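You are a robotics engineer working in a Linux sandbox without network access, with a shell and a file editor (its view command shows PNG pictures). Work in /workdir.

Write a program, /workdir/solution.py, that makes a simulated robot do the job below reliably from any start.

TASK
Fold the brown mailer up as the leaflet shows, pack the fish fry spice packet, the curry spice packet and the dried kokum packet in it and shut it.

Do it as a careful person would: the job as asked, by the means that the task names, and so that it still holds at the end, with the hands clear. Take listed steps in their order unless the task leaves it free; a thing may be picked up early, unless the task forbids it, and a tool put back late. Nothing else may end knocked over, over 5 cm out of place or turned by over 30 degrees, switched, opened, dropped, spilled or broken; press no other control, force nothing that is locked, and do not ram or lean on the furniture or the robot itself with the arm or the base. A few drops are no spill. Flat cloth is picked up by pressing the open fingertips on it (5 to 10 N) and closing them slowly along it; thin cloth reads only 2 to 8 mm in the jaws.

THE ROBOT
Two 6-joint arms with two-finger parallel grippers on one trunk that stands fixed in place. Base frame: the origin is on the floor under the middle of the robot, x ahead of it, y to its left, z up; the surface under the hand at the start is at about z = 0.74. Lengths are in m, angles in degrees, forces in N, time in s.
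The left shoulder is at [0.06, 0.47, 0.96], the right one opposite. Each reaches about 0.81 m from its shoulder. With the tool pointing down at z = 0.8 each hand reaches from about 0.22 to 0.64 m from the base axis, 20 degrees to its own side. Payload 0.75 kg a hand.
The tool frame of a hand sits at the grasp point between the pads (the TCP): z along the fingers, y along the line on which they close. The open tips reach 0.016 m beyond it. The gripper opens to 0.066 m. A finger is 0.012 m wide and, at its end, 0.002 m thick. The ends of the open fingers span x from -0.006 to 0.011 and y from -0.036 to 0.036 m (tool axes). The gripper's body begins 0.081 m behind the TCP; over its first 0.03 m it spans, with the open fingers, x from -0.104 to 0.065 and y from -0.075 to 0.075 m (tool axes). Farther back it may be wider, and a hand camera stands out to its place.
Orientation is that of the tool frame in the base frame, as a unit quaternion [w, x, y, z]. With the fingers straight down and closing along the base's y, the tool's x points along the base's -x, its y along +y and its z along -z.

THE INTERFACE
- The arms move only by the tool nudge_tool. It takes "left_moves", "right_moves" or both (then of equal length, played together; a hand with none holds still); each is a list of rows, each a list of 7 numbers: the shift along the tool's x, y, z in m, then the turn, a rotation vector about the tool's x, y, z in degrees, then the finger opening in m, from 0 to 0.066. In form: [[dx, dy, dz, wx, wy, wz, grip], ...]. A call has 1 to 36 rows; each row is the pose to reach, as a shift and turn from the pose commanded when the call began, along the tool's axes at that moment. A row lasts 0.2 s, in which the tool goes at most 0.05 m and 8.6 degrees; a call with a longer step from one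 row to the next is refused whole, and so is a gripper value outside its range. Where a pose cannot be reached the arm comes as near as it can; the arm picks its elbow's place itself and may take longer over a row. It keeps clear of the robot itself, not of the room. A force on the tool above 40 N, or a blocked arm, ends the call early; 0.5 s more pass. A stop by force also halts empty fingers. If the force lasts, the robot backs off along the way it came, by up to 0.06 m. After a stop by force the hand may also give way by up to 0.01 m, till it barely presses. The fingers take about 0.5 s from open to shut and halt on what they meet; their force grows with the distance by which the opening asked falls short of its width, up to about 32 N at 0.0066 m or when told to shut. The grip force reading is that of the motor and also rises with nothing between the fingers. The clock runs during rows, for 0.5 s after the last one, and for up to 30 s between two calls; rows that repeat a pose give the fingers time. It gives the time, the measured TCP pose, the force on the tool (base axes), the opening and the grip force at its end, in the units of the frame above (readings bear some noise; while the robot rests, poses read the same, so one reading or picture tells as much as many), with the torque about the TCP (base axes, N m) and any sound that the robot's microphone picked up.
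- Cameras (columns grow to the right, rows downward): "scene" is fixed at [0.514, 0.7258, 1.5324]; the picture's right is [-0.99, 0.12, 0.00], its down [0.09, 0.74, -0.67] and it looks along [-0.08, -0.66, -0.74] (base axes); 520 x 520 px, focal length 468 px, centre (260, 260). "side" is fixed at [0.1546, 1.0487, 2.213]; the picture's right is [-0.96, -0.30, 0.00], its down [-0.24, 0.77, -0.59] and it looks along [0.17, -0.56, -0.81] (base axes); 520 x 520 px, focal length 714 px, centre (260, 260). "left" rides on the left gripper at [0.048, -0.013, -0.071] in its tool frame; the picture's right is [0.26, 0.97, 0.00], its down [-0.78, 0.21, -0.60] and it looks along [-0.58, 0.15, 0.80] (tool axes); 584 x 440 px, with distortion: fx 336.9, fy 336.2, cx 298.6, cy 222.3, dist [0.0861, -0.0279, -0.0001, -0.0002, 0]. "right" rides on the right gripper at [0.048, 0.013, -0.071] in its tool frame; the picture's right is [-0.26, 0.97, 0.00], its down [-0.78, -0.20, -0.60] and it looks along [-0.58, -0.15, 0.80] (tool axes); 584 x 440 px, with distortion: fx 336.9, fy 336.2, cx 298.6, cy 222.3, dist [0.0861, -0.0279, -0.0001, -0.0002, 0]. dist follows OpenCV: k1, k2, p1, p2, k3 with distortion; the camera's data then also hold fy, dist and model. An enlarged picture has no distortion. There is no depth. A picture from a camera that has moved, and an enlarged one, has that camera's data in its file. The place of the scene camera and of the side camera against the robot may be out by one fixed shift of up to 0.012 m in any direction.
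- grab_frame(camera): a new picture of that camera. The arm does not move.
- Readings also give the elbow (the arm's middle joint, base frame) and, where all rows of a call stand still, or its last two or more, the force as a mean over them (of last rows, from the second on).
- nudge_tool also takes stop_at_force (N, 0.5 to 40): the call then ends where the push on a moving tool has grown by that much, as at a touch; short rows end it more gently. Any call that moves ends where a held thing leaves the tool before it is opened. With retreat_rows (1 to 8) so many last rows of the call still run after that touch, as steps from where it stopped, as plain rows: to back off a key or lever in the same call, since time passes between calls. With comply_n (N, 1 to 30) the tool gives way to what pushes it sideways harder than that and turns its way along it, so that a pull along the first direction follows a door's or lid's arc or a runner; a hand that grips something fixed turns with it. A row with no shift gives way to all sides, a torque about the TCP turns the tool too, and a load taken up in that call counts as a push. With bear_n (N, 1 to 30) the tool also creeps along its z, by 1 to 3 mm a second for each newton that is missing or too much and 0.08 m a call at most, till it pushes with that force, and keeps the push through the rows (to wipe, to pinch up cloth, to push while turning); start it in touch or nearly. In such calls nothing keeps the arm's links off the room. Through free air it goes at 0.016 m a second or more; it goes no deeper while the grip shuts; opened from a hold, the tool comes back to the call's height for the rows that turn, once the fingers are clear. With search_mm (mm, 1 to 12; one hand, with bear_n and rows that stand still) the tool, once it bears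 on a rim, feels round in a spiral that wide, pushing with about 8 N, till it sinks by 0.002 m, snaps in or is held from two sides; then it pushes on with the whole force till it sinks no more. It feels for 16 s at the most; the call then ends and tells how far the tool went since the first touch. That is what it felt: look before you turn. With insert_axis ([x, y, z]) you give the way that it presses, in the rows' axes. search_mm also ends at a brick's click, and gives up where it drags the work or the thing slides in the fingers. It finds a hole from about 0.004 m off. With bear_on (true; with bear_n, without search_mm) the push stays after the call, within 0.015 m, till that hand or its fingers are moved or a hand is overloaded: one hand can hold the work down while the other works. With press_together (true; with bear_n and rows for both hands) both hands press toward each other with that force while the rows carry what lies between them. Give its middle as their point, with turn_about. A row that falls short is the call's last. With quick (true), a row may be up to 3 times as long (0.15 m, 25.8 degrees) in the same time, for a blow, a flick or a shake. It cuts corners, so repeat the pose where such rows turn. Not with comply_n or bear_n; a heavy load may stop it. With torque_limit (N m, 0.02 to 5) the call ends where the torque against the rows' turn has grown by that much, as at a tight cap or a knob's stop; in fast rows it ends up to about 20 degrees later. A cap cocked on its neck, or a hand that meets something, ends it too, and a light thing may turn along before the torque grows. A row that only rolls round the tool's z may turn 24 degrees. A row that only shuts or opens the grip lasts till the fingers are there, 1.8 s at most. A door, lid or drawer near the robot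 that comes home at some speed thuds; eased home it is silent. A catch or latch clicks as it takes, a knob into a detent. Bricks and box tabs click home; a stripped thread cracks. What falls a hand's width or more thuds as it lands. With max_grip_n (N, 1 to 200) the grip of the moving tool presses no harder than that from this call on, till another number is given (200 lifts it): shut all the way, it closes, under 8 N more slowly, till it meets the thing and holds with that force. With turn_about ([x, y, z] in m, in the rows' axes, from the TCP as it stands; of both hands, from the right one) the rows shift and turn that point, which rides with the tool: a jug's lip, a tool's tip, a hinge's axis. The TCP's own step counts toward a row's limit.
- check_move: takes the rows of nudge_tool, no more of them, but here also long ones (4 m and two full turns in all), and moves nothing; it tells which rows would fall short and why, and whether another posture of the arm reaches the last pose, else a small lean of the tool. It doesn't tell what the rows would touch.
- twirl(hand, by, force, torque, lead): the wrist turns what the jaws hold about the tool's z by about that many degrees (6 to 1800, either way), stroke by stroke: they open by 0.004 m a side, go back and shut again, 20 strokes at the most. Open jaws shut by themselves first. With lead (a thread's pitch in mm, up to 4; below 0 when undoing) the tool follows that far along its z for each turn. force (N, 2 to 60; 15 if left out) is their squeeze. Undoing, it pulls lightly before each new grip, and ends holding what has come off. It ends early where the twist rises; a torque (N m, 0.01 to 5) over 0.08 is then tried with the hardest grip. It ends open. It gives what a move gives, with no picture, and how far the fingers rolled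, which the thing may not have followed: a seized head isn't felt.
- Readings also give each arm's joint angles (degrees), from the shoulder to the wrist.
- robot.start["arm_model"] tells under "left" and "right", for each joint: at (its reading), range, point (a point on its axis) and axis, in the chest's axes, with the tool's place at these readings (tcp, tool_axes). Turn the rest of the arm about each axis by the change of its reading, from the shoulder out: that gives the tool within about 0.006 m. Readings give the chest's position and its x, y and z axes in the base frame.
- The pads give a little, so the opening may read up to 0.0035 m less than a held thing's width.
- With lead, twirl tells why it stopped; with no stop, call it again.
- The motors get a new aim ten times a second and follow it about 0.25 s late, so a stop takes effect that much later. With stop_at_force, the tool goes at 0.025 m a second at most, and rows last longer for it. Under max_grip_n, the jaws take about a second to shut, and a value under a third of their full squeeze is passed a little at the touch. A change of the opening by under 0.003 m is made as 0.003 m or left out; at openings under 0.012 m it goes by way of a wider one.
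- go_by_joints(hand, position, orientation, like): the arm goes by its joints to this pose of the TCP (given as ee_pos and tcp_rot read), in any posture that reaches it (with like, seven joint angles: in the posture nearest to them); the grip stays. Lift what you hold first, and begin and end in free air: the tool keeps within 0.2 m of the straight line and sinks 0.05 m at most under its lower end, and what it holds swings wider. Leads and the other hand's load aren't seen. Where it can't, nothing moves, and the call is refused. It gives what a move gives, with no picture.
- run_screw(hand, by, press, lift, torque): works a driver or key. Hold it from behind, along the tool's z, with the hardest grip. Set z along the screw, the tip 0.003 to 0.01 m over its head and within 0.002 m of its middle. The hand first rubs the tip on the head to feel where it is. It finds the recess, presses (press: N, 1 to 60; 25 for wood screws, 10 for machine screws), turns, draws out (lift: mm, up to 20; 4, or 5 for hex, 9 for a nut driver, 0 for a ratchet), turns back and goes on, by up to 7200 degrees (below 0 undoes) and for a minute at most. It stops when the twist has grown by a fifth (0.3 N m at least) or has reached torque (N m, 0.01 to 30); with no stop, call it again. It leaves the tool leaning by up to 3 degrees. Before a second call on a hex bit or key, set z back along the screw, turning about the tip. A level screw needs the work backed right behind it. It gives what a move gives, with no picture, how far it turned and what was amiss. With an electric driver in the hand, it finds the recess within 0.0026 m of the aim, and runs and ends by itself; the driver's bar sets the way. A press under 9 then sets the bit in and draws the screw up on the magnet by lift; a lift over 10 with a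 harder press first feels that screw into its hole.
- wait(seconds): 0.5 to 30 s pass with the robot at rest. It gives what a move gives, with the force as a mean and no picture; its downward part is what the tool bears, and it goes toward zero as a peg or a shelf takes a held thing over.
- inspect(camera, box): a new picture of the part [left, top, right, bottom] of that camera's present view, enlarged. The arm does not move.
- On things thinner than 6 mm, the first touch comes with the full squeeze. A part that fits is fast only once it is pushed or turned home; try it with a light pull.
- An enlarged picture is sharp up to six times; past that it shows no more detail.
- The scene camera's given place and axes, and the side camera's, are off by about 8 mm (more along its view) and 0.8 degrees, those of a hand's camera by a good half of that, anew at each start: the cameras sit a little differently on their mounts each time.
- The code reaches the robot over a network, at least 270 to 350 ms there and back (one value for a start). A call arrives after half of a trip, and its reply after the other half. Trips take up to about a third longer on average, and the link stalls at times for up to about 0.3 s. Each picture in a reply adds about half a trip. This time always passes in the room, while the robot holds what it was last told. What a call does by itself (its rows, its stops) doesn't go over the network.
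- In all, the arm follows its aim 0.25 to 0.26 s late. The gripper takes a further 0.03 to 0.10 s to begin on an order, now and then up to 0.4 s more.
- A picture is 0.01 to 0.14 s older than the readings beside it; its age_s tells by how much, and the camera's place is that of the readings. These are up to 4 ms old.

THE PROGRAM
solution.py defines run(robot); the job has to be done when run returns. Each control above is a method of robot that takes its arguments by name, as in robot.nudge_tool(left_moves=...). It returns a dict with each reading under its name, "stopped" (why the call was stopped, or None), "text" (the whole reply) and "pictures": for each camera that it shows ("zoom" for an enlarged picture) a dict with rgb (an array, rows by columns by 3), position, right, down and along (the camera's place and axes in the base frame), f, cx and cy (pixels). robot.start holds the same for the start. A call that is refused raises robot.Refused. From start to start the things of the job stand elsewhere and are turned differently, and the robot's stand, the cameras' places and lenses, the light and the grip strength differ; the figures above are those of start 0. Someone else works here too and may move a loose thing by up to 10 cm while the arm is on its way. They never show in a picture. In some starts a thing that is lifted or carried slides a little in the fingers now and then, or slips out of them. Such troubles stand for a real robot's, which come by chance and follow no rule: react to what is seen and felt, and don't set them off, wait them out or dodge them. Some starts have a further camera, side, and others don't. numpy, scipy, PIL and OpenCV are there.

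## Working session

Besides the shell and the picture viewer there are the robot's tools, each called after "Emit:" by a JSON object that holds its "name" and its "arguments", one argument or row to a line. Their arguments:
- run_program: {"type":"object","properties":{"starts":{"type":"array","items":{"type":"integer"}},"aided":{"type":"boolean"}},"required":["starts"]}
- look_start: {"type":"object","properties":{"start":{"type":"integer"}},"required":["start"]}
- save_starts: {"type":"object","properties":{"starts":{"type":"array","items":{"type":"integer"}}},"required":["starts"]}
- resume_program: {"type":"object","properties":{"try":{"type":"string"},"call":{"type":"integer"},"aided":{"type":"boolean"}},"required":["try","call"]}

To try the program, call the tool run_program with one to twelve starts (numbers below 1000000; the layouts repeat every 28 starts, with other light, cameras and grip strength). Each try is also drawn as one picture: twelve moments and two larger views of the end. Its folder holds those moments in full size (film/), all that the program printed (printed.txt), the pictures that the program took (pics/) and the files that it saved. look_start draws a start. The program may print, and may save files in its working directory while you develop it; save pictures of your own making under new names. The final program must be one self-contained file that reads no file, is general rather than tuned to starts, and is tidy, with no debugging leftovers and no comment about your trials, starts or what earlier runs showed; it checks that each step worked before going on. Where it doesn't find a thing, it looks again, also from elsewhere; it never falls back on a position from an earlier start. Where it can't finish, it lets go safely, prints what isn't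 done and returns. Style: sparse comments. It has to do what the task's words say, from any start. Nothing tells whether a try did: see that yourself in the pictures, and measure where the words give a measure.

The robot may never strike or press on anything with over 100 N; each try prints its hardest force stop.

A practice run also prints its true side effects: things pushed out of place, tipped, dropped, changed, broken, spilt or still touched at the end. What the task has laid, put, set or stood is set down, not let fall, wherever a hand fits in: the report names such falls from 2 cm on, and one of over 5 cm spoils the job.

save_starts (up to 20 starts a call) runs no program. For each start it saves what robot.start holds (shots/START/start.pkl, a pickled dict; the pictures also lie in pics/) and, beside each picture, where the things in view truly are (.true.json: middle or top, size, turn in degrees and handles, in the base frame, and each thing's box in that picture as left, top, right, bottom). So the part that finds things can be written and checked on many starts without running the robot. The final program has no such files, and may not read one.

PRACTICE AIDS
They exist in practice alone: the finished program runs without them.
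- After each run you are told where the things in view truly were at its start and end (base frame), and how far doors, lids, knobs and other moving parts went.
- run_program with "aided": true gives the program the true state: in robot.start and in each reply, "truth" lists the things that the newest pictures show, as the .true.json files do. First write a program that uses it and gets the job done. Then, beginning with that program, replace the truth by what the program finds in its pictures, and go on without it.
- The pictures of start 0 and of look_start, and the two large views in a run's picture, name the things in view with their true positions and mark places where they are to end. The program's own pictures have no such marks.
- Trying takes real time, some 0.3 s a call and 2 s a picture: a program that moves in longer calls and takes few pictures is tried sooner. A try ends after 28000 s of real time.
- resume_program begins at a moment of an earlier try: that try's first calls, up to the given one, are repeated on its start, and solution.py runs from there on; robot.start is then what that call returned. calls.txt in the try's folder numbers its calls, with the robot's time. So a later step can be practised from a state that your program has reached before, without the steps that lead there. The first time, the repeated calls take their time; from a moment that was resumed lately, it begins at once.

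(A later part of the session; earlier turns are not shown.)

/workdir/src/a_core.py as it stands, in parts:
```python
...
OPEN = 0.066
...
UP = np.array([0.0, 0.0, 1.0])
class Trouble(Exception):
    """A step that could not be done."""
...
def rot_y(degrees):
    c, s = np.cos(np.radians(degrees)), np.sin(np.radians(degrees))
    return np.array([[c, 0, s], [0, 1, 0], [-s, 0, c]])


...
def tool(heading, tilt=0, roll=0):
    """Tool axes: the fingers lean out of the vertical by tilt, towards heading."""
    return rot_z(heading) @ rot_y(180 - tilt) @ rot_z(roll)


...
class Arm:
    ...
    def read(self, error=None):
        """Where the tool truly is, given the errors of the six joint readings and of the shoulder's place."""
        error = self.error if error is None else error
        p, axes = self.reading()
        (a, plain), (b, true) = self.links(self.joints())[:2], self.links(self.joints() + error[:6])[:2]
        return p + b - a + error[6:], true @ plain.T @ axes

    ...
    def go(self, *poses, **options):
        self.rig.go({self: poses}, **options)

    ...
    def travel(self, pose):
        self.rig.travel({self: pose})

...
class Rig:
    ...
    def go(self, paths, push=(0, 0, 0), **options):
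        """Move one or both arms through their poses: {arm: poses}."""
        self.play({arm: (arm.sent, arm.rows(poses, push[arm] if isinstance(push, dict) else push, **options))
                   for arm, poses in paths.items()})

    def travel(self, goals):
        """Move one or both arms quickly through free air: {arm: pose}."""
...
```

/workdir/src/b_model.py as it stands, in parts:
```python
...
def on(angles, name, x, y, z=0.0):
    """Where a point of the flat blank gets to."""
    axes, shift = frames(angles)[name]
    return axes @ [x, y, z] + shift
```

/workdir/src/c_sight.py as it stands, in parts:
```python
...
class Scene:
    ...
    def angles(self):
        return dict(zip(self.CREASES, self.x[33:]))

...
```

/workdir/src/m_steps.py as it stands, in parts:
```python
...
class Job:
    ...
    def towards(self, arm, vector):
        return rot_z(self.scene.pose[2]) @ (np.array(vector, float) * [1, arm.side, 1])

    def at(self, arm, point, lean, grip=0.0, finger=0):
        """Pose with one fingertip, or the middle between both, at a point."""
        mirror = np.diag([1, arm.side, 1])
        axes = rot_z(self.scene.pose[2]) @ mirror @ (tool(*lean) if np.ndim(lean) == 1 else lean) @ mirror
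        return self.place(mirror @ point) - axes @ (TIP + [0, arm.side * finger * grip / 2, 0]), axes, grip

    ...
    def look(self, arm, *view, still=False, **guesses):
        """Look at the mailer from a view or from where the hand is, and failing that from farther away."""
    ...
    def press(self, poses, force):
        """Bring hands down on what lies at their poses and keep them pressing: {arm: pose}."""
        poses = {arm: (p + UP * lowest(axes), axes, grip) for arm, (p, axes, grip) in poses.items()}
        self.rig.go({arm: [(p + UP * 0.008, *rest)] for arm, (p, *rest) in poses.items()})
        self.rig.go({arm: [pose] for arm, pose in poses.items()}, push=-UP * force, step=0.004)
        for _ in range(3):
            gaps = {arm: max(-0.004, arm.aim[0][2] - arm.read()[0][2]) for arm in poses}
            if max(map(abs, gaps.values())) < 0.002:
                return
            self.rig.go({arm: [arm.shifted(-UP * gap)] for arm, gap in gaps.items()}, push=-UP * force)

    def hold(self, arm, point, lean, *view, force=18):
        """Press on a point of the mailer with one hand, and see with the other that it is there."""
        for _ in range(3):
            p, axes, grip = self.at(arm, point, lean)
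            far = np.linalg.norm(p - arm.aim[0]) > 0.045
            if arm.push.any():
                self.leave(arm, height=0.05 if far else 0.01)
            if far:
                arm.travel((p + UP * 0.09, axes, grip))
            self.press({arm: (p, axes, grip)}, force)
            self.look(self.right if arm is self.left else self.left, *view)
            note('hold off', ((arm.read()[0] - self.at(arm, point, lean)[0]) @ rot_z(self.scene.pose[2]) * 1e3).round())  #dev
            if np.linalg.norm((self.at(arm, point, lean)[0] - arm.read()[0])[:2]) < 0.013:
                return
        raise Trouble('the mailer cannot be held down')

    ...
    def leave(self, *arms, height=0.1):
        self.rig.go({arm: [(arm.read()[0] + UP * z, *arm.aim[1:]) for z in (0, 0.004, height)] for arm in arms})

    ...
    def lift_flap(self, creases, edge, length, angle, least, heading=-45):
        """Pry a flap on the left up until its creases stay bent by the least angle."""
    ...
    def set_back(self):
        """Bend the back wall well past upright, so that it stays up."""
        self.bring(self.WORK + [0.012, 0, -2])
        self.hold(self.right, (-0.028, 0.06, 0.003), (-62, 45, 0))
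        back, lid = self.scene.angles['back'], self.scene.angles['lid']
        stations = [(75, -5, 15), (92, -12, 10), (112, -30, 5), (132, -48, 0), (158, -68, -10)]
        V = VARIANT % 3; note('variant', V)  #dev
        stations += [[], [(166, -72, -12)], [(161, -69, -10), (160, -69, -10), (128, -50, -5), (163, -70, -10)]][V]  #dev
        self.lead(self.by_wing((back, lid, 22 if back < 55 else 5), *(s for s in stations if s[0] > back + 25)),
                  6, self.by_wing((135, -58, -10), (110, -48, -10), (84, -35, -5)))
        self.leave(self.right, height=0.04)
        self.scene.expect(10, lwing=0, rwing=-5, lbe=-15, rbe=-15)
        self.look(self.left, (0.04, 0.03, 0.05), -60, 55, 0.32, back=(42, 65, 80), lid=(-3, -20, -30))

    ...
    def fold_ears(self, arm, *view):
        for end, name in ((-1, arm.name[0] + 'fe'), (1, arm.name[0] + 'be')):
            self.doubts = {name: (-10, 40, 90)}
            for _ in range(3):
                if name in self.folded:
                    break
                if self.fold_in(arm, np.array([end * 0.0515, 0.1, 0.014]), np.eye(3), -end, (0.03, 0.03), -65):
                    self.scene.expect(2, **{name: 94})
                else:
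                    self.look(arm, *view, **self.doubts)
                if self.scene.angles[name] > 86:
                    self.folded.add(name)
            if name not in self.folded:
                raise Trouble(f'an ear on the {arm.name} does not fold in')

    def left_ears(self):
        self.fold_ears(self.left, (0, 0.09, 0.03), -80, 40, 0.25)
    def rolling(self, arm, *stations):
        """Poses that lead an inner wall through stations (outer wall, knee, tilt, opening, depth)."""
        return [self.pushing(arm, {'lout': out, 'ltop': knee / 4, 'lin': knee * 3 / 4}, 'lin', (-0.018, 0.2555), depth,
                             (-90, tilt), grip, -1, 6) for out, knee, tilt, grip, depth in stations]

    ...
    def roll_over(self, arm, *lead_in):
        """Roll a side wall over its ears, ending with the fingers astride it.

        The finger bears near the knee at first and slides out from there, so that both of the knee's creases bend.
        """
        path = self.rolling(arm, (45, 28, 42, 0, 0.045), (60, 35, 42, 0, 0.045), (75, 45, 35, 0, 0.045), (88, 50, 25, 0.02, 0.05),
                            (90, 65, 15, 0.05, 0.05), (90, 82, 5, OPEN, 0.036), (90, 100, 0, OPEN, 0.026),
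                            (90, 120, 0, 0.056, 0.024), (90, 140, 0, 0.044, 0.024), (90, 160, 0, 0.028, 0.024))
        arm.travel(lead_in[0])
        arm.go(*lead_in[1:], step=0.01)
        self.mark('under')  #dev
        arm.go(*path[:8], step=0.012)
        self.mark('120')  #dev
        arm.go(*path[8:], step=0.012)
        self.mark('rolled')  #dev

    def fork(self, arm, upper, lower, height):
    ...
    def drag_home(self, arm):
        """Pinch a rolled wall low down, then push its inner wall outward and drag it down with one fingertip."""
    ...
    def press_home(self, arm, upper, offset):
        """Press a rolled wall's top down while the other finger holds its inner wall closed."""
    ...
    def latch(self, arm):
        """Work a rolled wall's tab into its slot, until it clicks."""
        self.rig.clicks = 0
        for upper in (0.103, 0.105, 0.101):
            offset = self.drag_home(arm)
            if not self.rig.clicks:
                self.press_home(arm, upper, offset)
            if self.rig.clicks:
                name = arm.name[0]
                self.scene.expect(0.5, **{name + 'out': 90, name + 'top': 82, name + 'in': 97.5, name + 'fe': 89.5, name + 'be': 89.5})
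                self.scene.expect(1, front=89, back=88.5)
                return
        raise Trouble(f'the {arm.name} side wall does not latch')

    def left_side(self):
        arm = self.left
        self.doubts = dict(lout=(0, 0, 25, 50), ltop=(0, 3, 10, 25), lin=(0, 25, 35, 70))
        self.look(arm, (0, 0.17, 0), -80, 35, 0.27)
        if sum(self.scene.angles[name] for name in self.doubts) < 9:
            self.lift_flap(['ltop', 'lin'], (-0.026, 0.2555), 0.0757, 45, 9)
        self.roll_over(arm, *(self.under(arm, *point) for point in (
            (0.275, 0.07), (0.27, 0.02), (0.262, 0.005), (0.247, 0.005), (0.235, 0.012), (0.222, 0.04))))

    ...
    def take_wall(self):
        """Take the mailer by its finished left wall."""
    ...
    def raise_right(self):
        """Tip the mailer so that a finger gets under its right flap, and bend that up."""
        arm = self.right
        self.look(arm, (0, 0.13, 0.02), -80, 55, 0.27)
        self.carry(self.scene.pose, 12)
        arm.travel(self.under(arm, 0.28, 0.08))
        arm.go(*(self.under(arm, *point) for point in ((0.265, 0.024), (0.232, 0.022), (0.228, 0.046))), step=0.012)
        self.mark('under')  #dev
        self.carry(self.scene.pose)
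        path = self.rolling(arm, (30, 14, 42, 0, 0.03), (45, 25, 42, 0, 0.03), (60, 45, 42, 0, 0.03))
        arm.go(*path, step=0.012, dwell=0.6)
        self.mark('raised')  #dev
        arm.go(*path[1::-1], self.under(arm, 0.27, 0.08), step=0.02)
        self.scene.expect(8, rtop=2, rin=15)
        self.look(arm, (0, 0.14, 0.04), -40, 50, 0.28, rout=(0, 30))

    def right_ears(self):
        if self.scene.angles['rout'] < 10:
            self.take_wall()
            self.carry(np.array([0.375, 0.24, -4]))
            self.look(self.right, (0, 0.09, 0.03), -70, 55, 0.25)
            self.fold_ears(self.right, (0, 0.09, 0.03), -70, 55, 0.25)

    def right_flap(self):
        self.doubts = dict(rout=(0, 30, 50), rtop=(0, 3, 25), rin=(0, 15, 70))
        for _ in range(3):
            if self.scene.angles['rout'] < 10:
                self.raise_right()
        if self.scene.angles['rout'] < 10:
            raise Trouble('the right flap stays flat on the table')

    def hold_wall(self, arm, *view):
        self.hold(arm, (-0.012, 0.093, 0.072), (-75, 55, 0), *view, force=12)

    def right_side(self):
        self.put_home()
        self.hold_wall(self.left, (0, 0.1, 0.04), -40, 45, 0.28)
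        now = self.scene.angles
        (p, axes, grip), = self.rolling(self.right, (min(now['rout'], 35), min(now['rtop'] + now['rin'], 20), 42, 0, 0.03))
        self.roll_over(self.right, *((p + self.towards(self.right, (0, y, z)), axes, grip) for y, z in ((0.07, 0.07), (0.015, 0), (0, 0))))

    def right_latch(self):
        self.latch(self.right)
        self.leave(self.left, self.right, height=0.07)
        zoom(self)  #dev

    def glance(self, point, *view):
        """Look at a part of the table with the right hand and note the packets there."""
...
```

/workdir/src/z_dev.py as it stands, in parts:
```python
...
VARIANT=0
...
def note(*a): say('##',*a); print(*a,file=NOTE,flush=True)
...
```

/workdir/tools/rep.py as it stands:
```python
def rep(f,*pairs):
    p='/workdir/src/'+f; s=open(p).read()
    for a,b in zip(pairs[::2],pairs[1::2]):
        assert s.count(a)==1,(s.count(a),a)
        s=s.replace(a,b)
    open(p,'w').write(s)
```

```bash
cd /workdir && python3 - <<'E'
exec(open('/workdir/tools/rep.py').read())
rep('m_steps.py',
'''(132, -48, 0), (158, -68, -10)]
        V = VARIANT % 3; note('variant', V)  #dev
        stations += [[], [(166, -72, -12)], [(161, -69, -10), (160, -69, -10), (128, -50, -5), (163, -70, -10)]][V]  #dev
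''','''(132, -48, 0), (158, -68, -10), (166, -72, -12)]
''',
'''    def hold(self, arm, point, lean, *view, force=18):''','''    def hold(self, arm, point, lean, *view, force=18, **guesses):''',
'''self.look(self.right if arm is self.left else self.left, *view)''','''self.look(self.right if arm is self.left else self.left, *view, **guesses)''',
'''    def hold_wall(self, arm, *view):
        self.hold(arm, (-0.012, 0.093, 0.072), (-75, 55, 0), *view, force=12)
''','''    def hold_wall(self, arm, *view, **guesses):
        """Hook a finger over a finished side wall and press on it."""
        self.hold(arm, (-0.012, 0.085, 0.073), (-75, 55, 0), *view, force=12, **guesses)
''',
'''        path = self.rolling(arm, (45, 28, 42, 0, 0.045), (60, 35, 42, 0, 0.045), (75, 45, 35, 0, 0.045), (88, 50, 25, 0.02, 0.05),
                            (90, 65, 15, 0.05, 0.05), (90, 82, 5, OPEN, 0.036), (90, 100, 0, OPEN, 0.026),
                            (90, 120, 0, 0.056, 0.024), (90, 140, 0, 0.044, 0.024), (90, 160, 0, 0.028, 0.024))
        arm.travel(lead_in[0])
        arm.go(*lead_in[1:], step=0.01)
        self.mark('under')  #dev
        arm.go(*path[:8], step=0.012)
        self.mark('120')  #dev
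        arm.go(*path[8:], step=0.012)
        self.mark('rolled')  #dev
''','''        outer, top, inner = (self.scene.angles[arm.name[0] + name] for name in ('out', 'top', 'in'))
        if outer > 35 and top + inner > 55:
            path = [self.at(arm, on({'lout': out}, 'lout', -0.018, 0.166, -0.005),
                            rot_y(-6) @ tool(-90, min(45, 90 - out), -90), OPEN, 1) for out in (38, 50, 70, 88)]
            path.insert(0, (path[0][0] + self.towards(arm, (0, 0.05, 0.05)), *path[0][1:]))
        else:
            path = [*lead_in, *self.rolling(arm, (45, 28, 42, 0, 0.045), (60, 35, 42, 0, 0.045), (75, 45, 35, 0, 0.045),
                                            (88, 50, 25, 0.02, 0.05), (90, 65, 15, 0.05, 0.05), (90, 82, 5, OPEN, 0.036),
                                            (90, 100, 0, OPEN, 0.026))]
        arm.travel(path[0])
        arm.go(*path[1:], *self.rolling(arm, (90, 120, 0, 0.056, 0.024), (90, 140, 0, 0.044, 0.024), (90, 160, 0, 0.028, 0.024)),
               step=0.012)
        self.mark('rolled')  #dev
''',
'''            offset = self.drag_home(arm)
            if not self.rig.clicks:
                self.press_home(arm, upper, offset)
''','''            self.press_home(arm, upper, self.drag_home(arm))
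''',
'''        self.doubts = dict(lout=(0, 0, 25, 50), ltop=(0, 3, 10, 25), lin=(0, 25, 35, 70))
        self.look(arm, (0, 0.17, 0), -80, 35, 0.27)
        if sum(self.scene.angles[name] for name in self.doubts) < 9:
            self.lift_flap(['ltop', 'lin'], (-0.026, 0.2555), 0.0757, 45, 9)
''','''        self.look(arm, (0, 0.16, 0.02), -60, 40, 0.28, **self.doubts)
        self.doubts = self.side_states(arm)
        if sum(self.scene.angles[name] for name in self.doubts) < 8:
            self.lift_flap(['ltop', 'lin'], (-0.026, 0.2555), 0.0757, 41, 8)
''',
'''    def left_side(self):
''','''    def side_states(self, arm):
        """How a side flap may stand when the work on it has broken off."""
        states = (0, 0, 0), (0, 6, 10), (28, 8, 6), (48, 30, 20), (48, 25, 72), (50, 46, 62), (90, 75, 105)
        return {arm.name[0] + name: angles for name, angles in zip(('out', 'top', 'in'), zip(*states))}

    def left_side(self):
''',
'''        self.look(arm, (0, 0.14, 0.04), -40, 50, 0.28, rout=(0, 30))
''','''        self.look(arm, (0, 0.14, 0.04), -40, 50, 0.28, rout=(0, 30))
        if self.scene.angles['rout'] > 10:
            self.folded.add('rout')
''',
'''        if self.scene.angles['rout'] < 10:
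            self.take_wall()
''','''        if 'rout' not in self.folded:
            self.take_wall()
''',
'''        self.doubts = dict(rout=(0, 30, 50), rtop=(0, 3, 25), rin=(0, 15, 70))
        for _ in range(3):
            if self.scene.angles['rout'] < 10:
                self.raise_right()
        if self.scene.angles['rout'] < 10:
''','''        self.doubts = self.side_states(self.right)
        for _ in range(3):
            if 'rout' not in self.folded:
                self.raise_right()
        if 'rout' not in self.folded:
''',
"self.hold_wall(self.left, (0, 0.1, 0.04), -40, 45, 0.28)","self.hold_wall(self.left, (0, 0.1, 0.04), -40, 45, 0.28, **self.doubts)",
'''        self.latch(self.right)
        self.leave(self.left, self.right, height=0.07)
''','''        self.latch(self.right)
        self.left.go(self.left.aim, push=-UP * 24, dwell=0.6)
        self.mark('firm')  #dev
        self.leave(self.left, self.right, height=0.07)
''',
'''            if name not in self.folded:
                raise Trouble(f'an ear on the {arm.name} does not fold in')
''','''            if name not in self.folded:
                raise Trouble(f'an ear on the {arm.name} does not fold in')
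        self.doubts = self.side_states(arm)
''',
'''        self.look(arm, (0, 0.16, 0.02), -60, 40, 0.28, **self.doubts)
        self.doubts = self.side_states(arm)
''','''        self.look(arm, (0, 0.16, 0.02), -60, 40, 0.28, **self.doubts)
''',
'''        self.doubts = self.side_states(self.right)
        for _ in range(3):
''','''        for _ in range(3):
''')
E
grep -n "def right_ears" -A22 src/m_steps.py; cat tools/dry.py | head -60
```

```text
531:    def right_ears(self):
532-        if 'rout' not in self.folded:
533-            self.take_wall()
534-            self.carry(np.array([0.375, 0.24, -4]))
535-            self.look(self.right, (0, 0.09, 0.03), -70, 55, 0.25)
536-            self.fold_ears(self.right, (0, 0.09, 0.03), -70, 55, 0.25)
537-
538-    def right_flap(self):
539-        for _ in range(3):
540-            if 'rout' not in self.folded:
541-                self.raise_right()
542-        if 'rout' not in self.folded:
543-            raise Trouble('the right flap stays flat on the table')
544-
545-    def hold_wall(self, arm, *view, **guesses):
546-        """Hook a finger over a finished side wall and press on it."""
547-        self.hold(arm, (-0.012, 0.085, 0.073), (-75, 55, 0), *view, force=12, **guesses)
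548-
549-    def right_side(self):
550-        self.put_home()
551-        self.hold_wall(self.left, (0, 0.1, 0.04), -40, 45, 0.28, **self.doubts)
552-        now = self.scene.angles
553-        (p, axes, grip), = self.rolling(self.right, (min(now['rout'], 35), min(now['rtop'] + now['rin'], 20), 42, 0, 0.03))
import sys,pickle,json,glob,os,numpy as np
sys.path.insert(0,'/workdir/tools')
from b import *
class Fake:
    class Refused(Exception): pass
    def __init__(s,n):
        s.start=pickle.load(open(f'/workdir/shots/{n}/start.pkl','rb'))
        s.T={t['name']:t for f in glob.glob(f'/workdir/shots/{n}/pics/*.true.json') for t in json.load(open(f))['things']}
        s.c={h:(np.array(s.start[h+'_ee_pos']),quatR(s.start[h+'_tcp_rot'])) for h in SIDE}; s.w={h:.066 for h in SIDE}; s.n=0; s.t=0; s.job=None
    def rep(s):
        r=dict(s.start); s.n+=1; r['stopped']=None; r['clock']=s.t; r['heard']='click'
        for h in SIDE:
            a=getattr(s.job,h); p,R,w=a.aim; x,y,z,k=Rot.from_matrix(R).as_quat()
            r[h+'_ee_pos']=list(p); r[h+'_tcp_rot']=[k,x,y,z]; r[h+'_width']=max(w,.055 if getattr(s,'packing',0) else .0055); r[h+'_joint angles']=list(np.insert(a.q,2,0))
        return r
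    def nudge_tool(s,left_moves=None,right_moves=None,**k):
        m=left_moves or right_moves; s.t+=len(m)*.2+.85; assert len(m)<=36
        return s.rep()
    def go_by_joints(s,hand,**k):
        s.t+=2; a=getattr(s.job,hand); a.aim=(*a.links(a.q)[:2],a.aim[2]); return s.rep()
    def wait(s,seconds): s.t+=seconds; return s.rep()
    def grab_frame(s,camera): s.t+=.5; return {'pictures':{camera:s.start['pictures'][camera]}}
    def inspect(s,camera,box): return s.grab_frame(camera)
def dry(n,hook=None):
    os.makedirs('/tmp/dry',exist_ok=True); os.chdir('/tmp/dry'); f=Fake(n); G={}
    exec(compile(open('/workdir/solution.py').read(),'solution.py','exec'),G); G['RESUME']=None; G['TRIES']=0
    init=G['Job'].__init__
    def i2(s,r): init(s,r); f.job=s
    G['Job'].__init__=i2
    def look(s,arm,shift=0,turn=0,**k):
        f.t+=.8
        if not hasattr(f,'found'): f.found=1; m=f.T['brown mailer']; s.expect_pose((*m['centre'][:2],(m['yaw']+180)%180-90))
        s.cov*=1e-4
        for a,v in k.items():
            if a in s.CREASES: s.expect(1,**{a:v[-1]})
        return True
    def packet(s,name,height):
        f.packing=len(f.job.packed)<2 or height<.76
        if height>.7525 or abs(height-.751)<1e-4: return np.array([*f.job.place((0,0,.02)),90]),1
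        t=[v for a,v in f.T.items() if a.startswith(name)][0]; return np.array([*t['centre'],t['yaw']]),1
    G['Scene'].packet=packet; G['Scene'].snap=lambda s,a:None; G['WANT']={}
    pull=G['Job'].pull
    def pull2(s,spot):
        pull(s,spot); t=min((v for a,v in f.T.items() if 'packet' in a),key=lambda v:np.linalg.norm(v['centre']-spot[:3])); t['centre']=[*s.right.aim[0][:2],.752]
    G['Job'].pull=pull2
    G['Scene'].look=look; G['print']=lambda *a,**k:print(*a,**k) if 'file' in k else None
    import model; from scipy.spatial import cKDTree
    W={}; play=G['Rig'].play
    def body(a,pose,h=.012):
        p,R,w=pose; C=model.cloud(w,a.name,h)[0]; X=p+C@R.T; q=ik(a.name,p,R)
        if q is None: return X,X
        e,wr=fk(a.name,q)[2:]; return X,np.linspace(e,wr,12)
    def play2(rig,moves,**k):
        st=[l for l in open('notes.txt') if '>>' in l][-1].split()[-1]; ln=[x.lineno for x in __import__('traceback').extract_stack() if x.name==st]
        for a,(s0,rows) in moves.items():
            o=rig.left if a is rig.right else rig.right
            for i in list(range(0,len(rows),2))+[len(rows)-1]:
                X,F=body(a,rows[i]); Y,H=body(o,moves[o][1][min(i,len(moves[o][1])-1)] if o in moves else o.aim)
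                d={'platform':np.maximum(X[:,0]-.175,X[:,2]-.83).min()-.005,'hands':min(cKDTree(Y).query(X)[0].min(),cKDTree(H).query(X)[0].min()-.03,cKDTree(Y).query(F)[0].min()-.03)-.012}
                for n,v in d.items():
```

```bash
cd /workdir && wc -l src/*.py && cat mk.sh && cat tools/dry.py
```

```text
  304 src/a_core.py
   52 src/b_model.py
  380 src/c_sight.py
   58 src/d_packets.py
  812 src/m_steps.py
   90 src/z_dev.py
 1696 total
#!/usr/bin/env python3
# ./mk.sh [stop=STAGE] [from=RUNPREFIX:CHECKPOINT[:STAGE]]
import sys,glob,pickle,base64,ast
o=dict(a.split('=') for a in sys.argv[1:]); s=''.join(open(f).read() for f in sorted(glob.glob('/workdir/src/*.py'))); R=None
if 'from' in o:
    r,c,*st=o['from'].split(':'); d=sorted(glob.glob(f'/workdir/runs/{r}*'))[-1]; b=pickle.load(open(d+'/check.pkl','rb'))[c]; R=((st or [c])[0],base64.b64encode(b).decode()); print('resume',d.split('/')[-1],'call',pickle.loads(b)['n'])
s+=f'TRIES={o.get("tries",2)}\nSTOP={o.get("stop")!r}\nRESUME={R!r}\n'; ast.parse(s); open('/workdir/solution.py','w').write(s)
import sys,pickle,json,glob,os,numpy as np
sys.path.insert(0,'/workdir/tools')
from b import *
class Fake:
    class Refused(Exception): pass
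    def __init__(s,n):
        s.start=pickle.load(open(f'/workdir/shots/{n}/start.pkl','rb'))
        s.T={t['name']:t for f in glob.glob(f'/workdir/shots/{n}/pics/*.true.json') for t in json.load(open(f))['things']}
        s.c={h:(np.array(s.start[h+'_ee_pos']),quatR(s.start[h+'_tcp_rot'])) for h in SIDE}; s.w={h:.066 for h in SIDE}; s.n=0; s.t=0; s.job=None
    def rep(s):
        r=dict(s.start); s.n+=1; r['stopped']=None; r['clock']=s.t; r['heard']='click'
        for h in SIDE:
            a=getattr(s.job,h); p,R,w=a.aim; x,y,z,k=Rot.from_matrix(R).as_quat()
            r[h+'_ee_pos']=list(p); r[h+'_tcp_rot']=[k,x,y,z]; r[h+'_width']=max(w,.055 if getattr(s,'packing',0) else .0055); r[h+'_joint angles']=list(np.insert(a.q,2,0))
        return r
    def nudge_tool(s,left_moves=None,right_moves=None,**k):
        m=left_moves or right_moves; s.t+=len(m)*.2+.85; assert len(m)<=36
        return s.rep()
    def go_by_joints(s,hand,**k):
        s.t+=2; a=getattr(s.job,hand); a.aim=(*a.links(a.q)[:2],a.aim[2]); return s.rep()
    def wait(s,seconds): s.t+=seconds; return s.rep()
    def grab_frame(s,camera): s.t+=.5; return {'pictures':{camera:s.start['pictures'][camera]}}
    def inspect(s,camera,box): return s.grab_frame(camera)
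def dry(n,hook=None):
    os.makedirs('/tmp/dry',exist_ok=True); os.chdir('/tmp/dry'); f=Fake(n); G={}
    exec(compile(open('/workdir/solution.py').read(),'solution.py','exec'),G); G['RESUME']=None; G['TRIES']=0
    init=G['Job'].__init__
    def i2(s,r): init(s,r); f.job=s
    G['Job'].__init__=i2
    def look(s,arm,shift=0,turn=0,**k):
        f.t+=.8
        if not hasattr(f,'found'): f.found=1; m=f.T['brown mailer']; s.expect_pose((*m['centre'][:2],(m['yaw']+180)%180-90))
        s.cov*=1e-4
        for a,v in k.items():
            if a in s.CREASES: s.expect(1,**{a:v[-1]})
        return True
    def packet(s,name,height):
        f.packing=len(f.job.packed)<2 or height<.76
        if height>.7525 or abs(height-.751)<1e-4: return np.array([*f.job.place((0,0,.02)),90]),1
        t=[v for a,v in f.T.items() if a.startswith(name)][0]; return np.array([*t['centre'],t['yaw']]),1
    G['Scene'].packet=packet; G['Scene'].snap=lambda s,a:None; G['WANT']={}
    pull=G['Job'].pull
    def pull2(s,spot):
        pull(s,spot); t=min((v for a,v in f.T.items() if 'packet' in a),key=lambda v:np.linalg.norm(v['centre']-spot[:3])); t['centre']=[*s.right.aim[0][:2],.752]
    G['Job'].pull=pull2
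    G['Scene'].look=look; G['print']=lambda *a,**k:print(*a,**k) if 'file' in k else None
    import model; from scipy.spatial import cKDTree
    W={}; play=G['Rig'].play
    def body(a,pose,h=.012):
        p,R,w=pose; C=model.cloud(w,a.name,h)[0]; X=p+C@R.T; q=ik(a.name,p,R)
        if q is None: return X,X
        e,wr=fk(a.name,q)[2:]; return X,np.linspace(e,wr,12)
    def play2(rig,moves,**k):
        st=[l for l in open('notes.txt') if '>>' in l][-1].split()[-1]; ln=[x.lineno for x in __import__('traceback').extract_stack() if x.name==st]
        for a,(s0,rows) in moves.items():
            o=rig.left if a is rig.right else rig.right
            for i in list(range(0,len(rows),2))+[len(rows)-1]:
                X,F=body(a,rows[i]); Y,H=body(o,moves[o][1][min(i,len(moves[o][1])-1)] if o in moves else o.aim)
                d={'platform':np.maximum(X[:,0]-.175,X[:,2]-.83).min()-.005,'hands':min(cKDTree(Y).query(X)[0].min(),cKDTree(H).query(X)[0].min()-.03,cKDTree(Y).query(F)[0].min()-.03)-.012}
                for n,v in d.items():
                    if v<0: key=(st,*ln,a.name[0],n); W[key]=min(W.get(key,0),round(v*1e3))
        play(rig,moves,**k)
    if len(sys.argv)<4: G['Rig'].play=play2
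    if hook: hook(G,f)
    G['run'](f); t=open('notes.txt').read()
    L=[l.strip() for l in open('log.txt') if l.startswith('LEAN')]
    return f,(t[t.find('FAILED'):].strip() if 'FAILED' in t else '')+(f' {len(L)}x '+max(L,key=lambda l:float(l.split()[2])) if L else '')+(f' {W}' if W else '')
if __name__=='__main__':
    K=set()
    for n in (range(28) if sys.argv[1]=='all' else map(int,sys.argv[1:])):
        f,e=dry(n)
        k=e[e.find("[('"):][:60] if 'FAILED' in e else e[4:16]
        if e and k not in K or sys.argv[1]!='all' or n==0: K.add(k); print(n,f.n,'calls %.0f s'%f.t,e)
```

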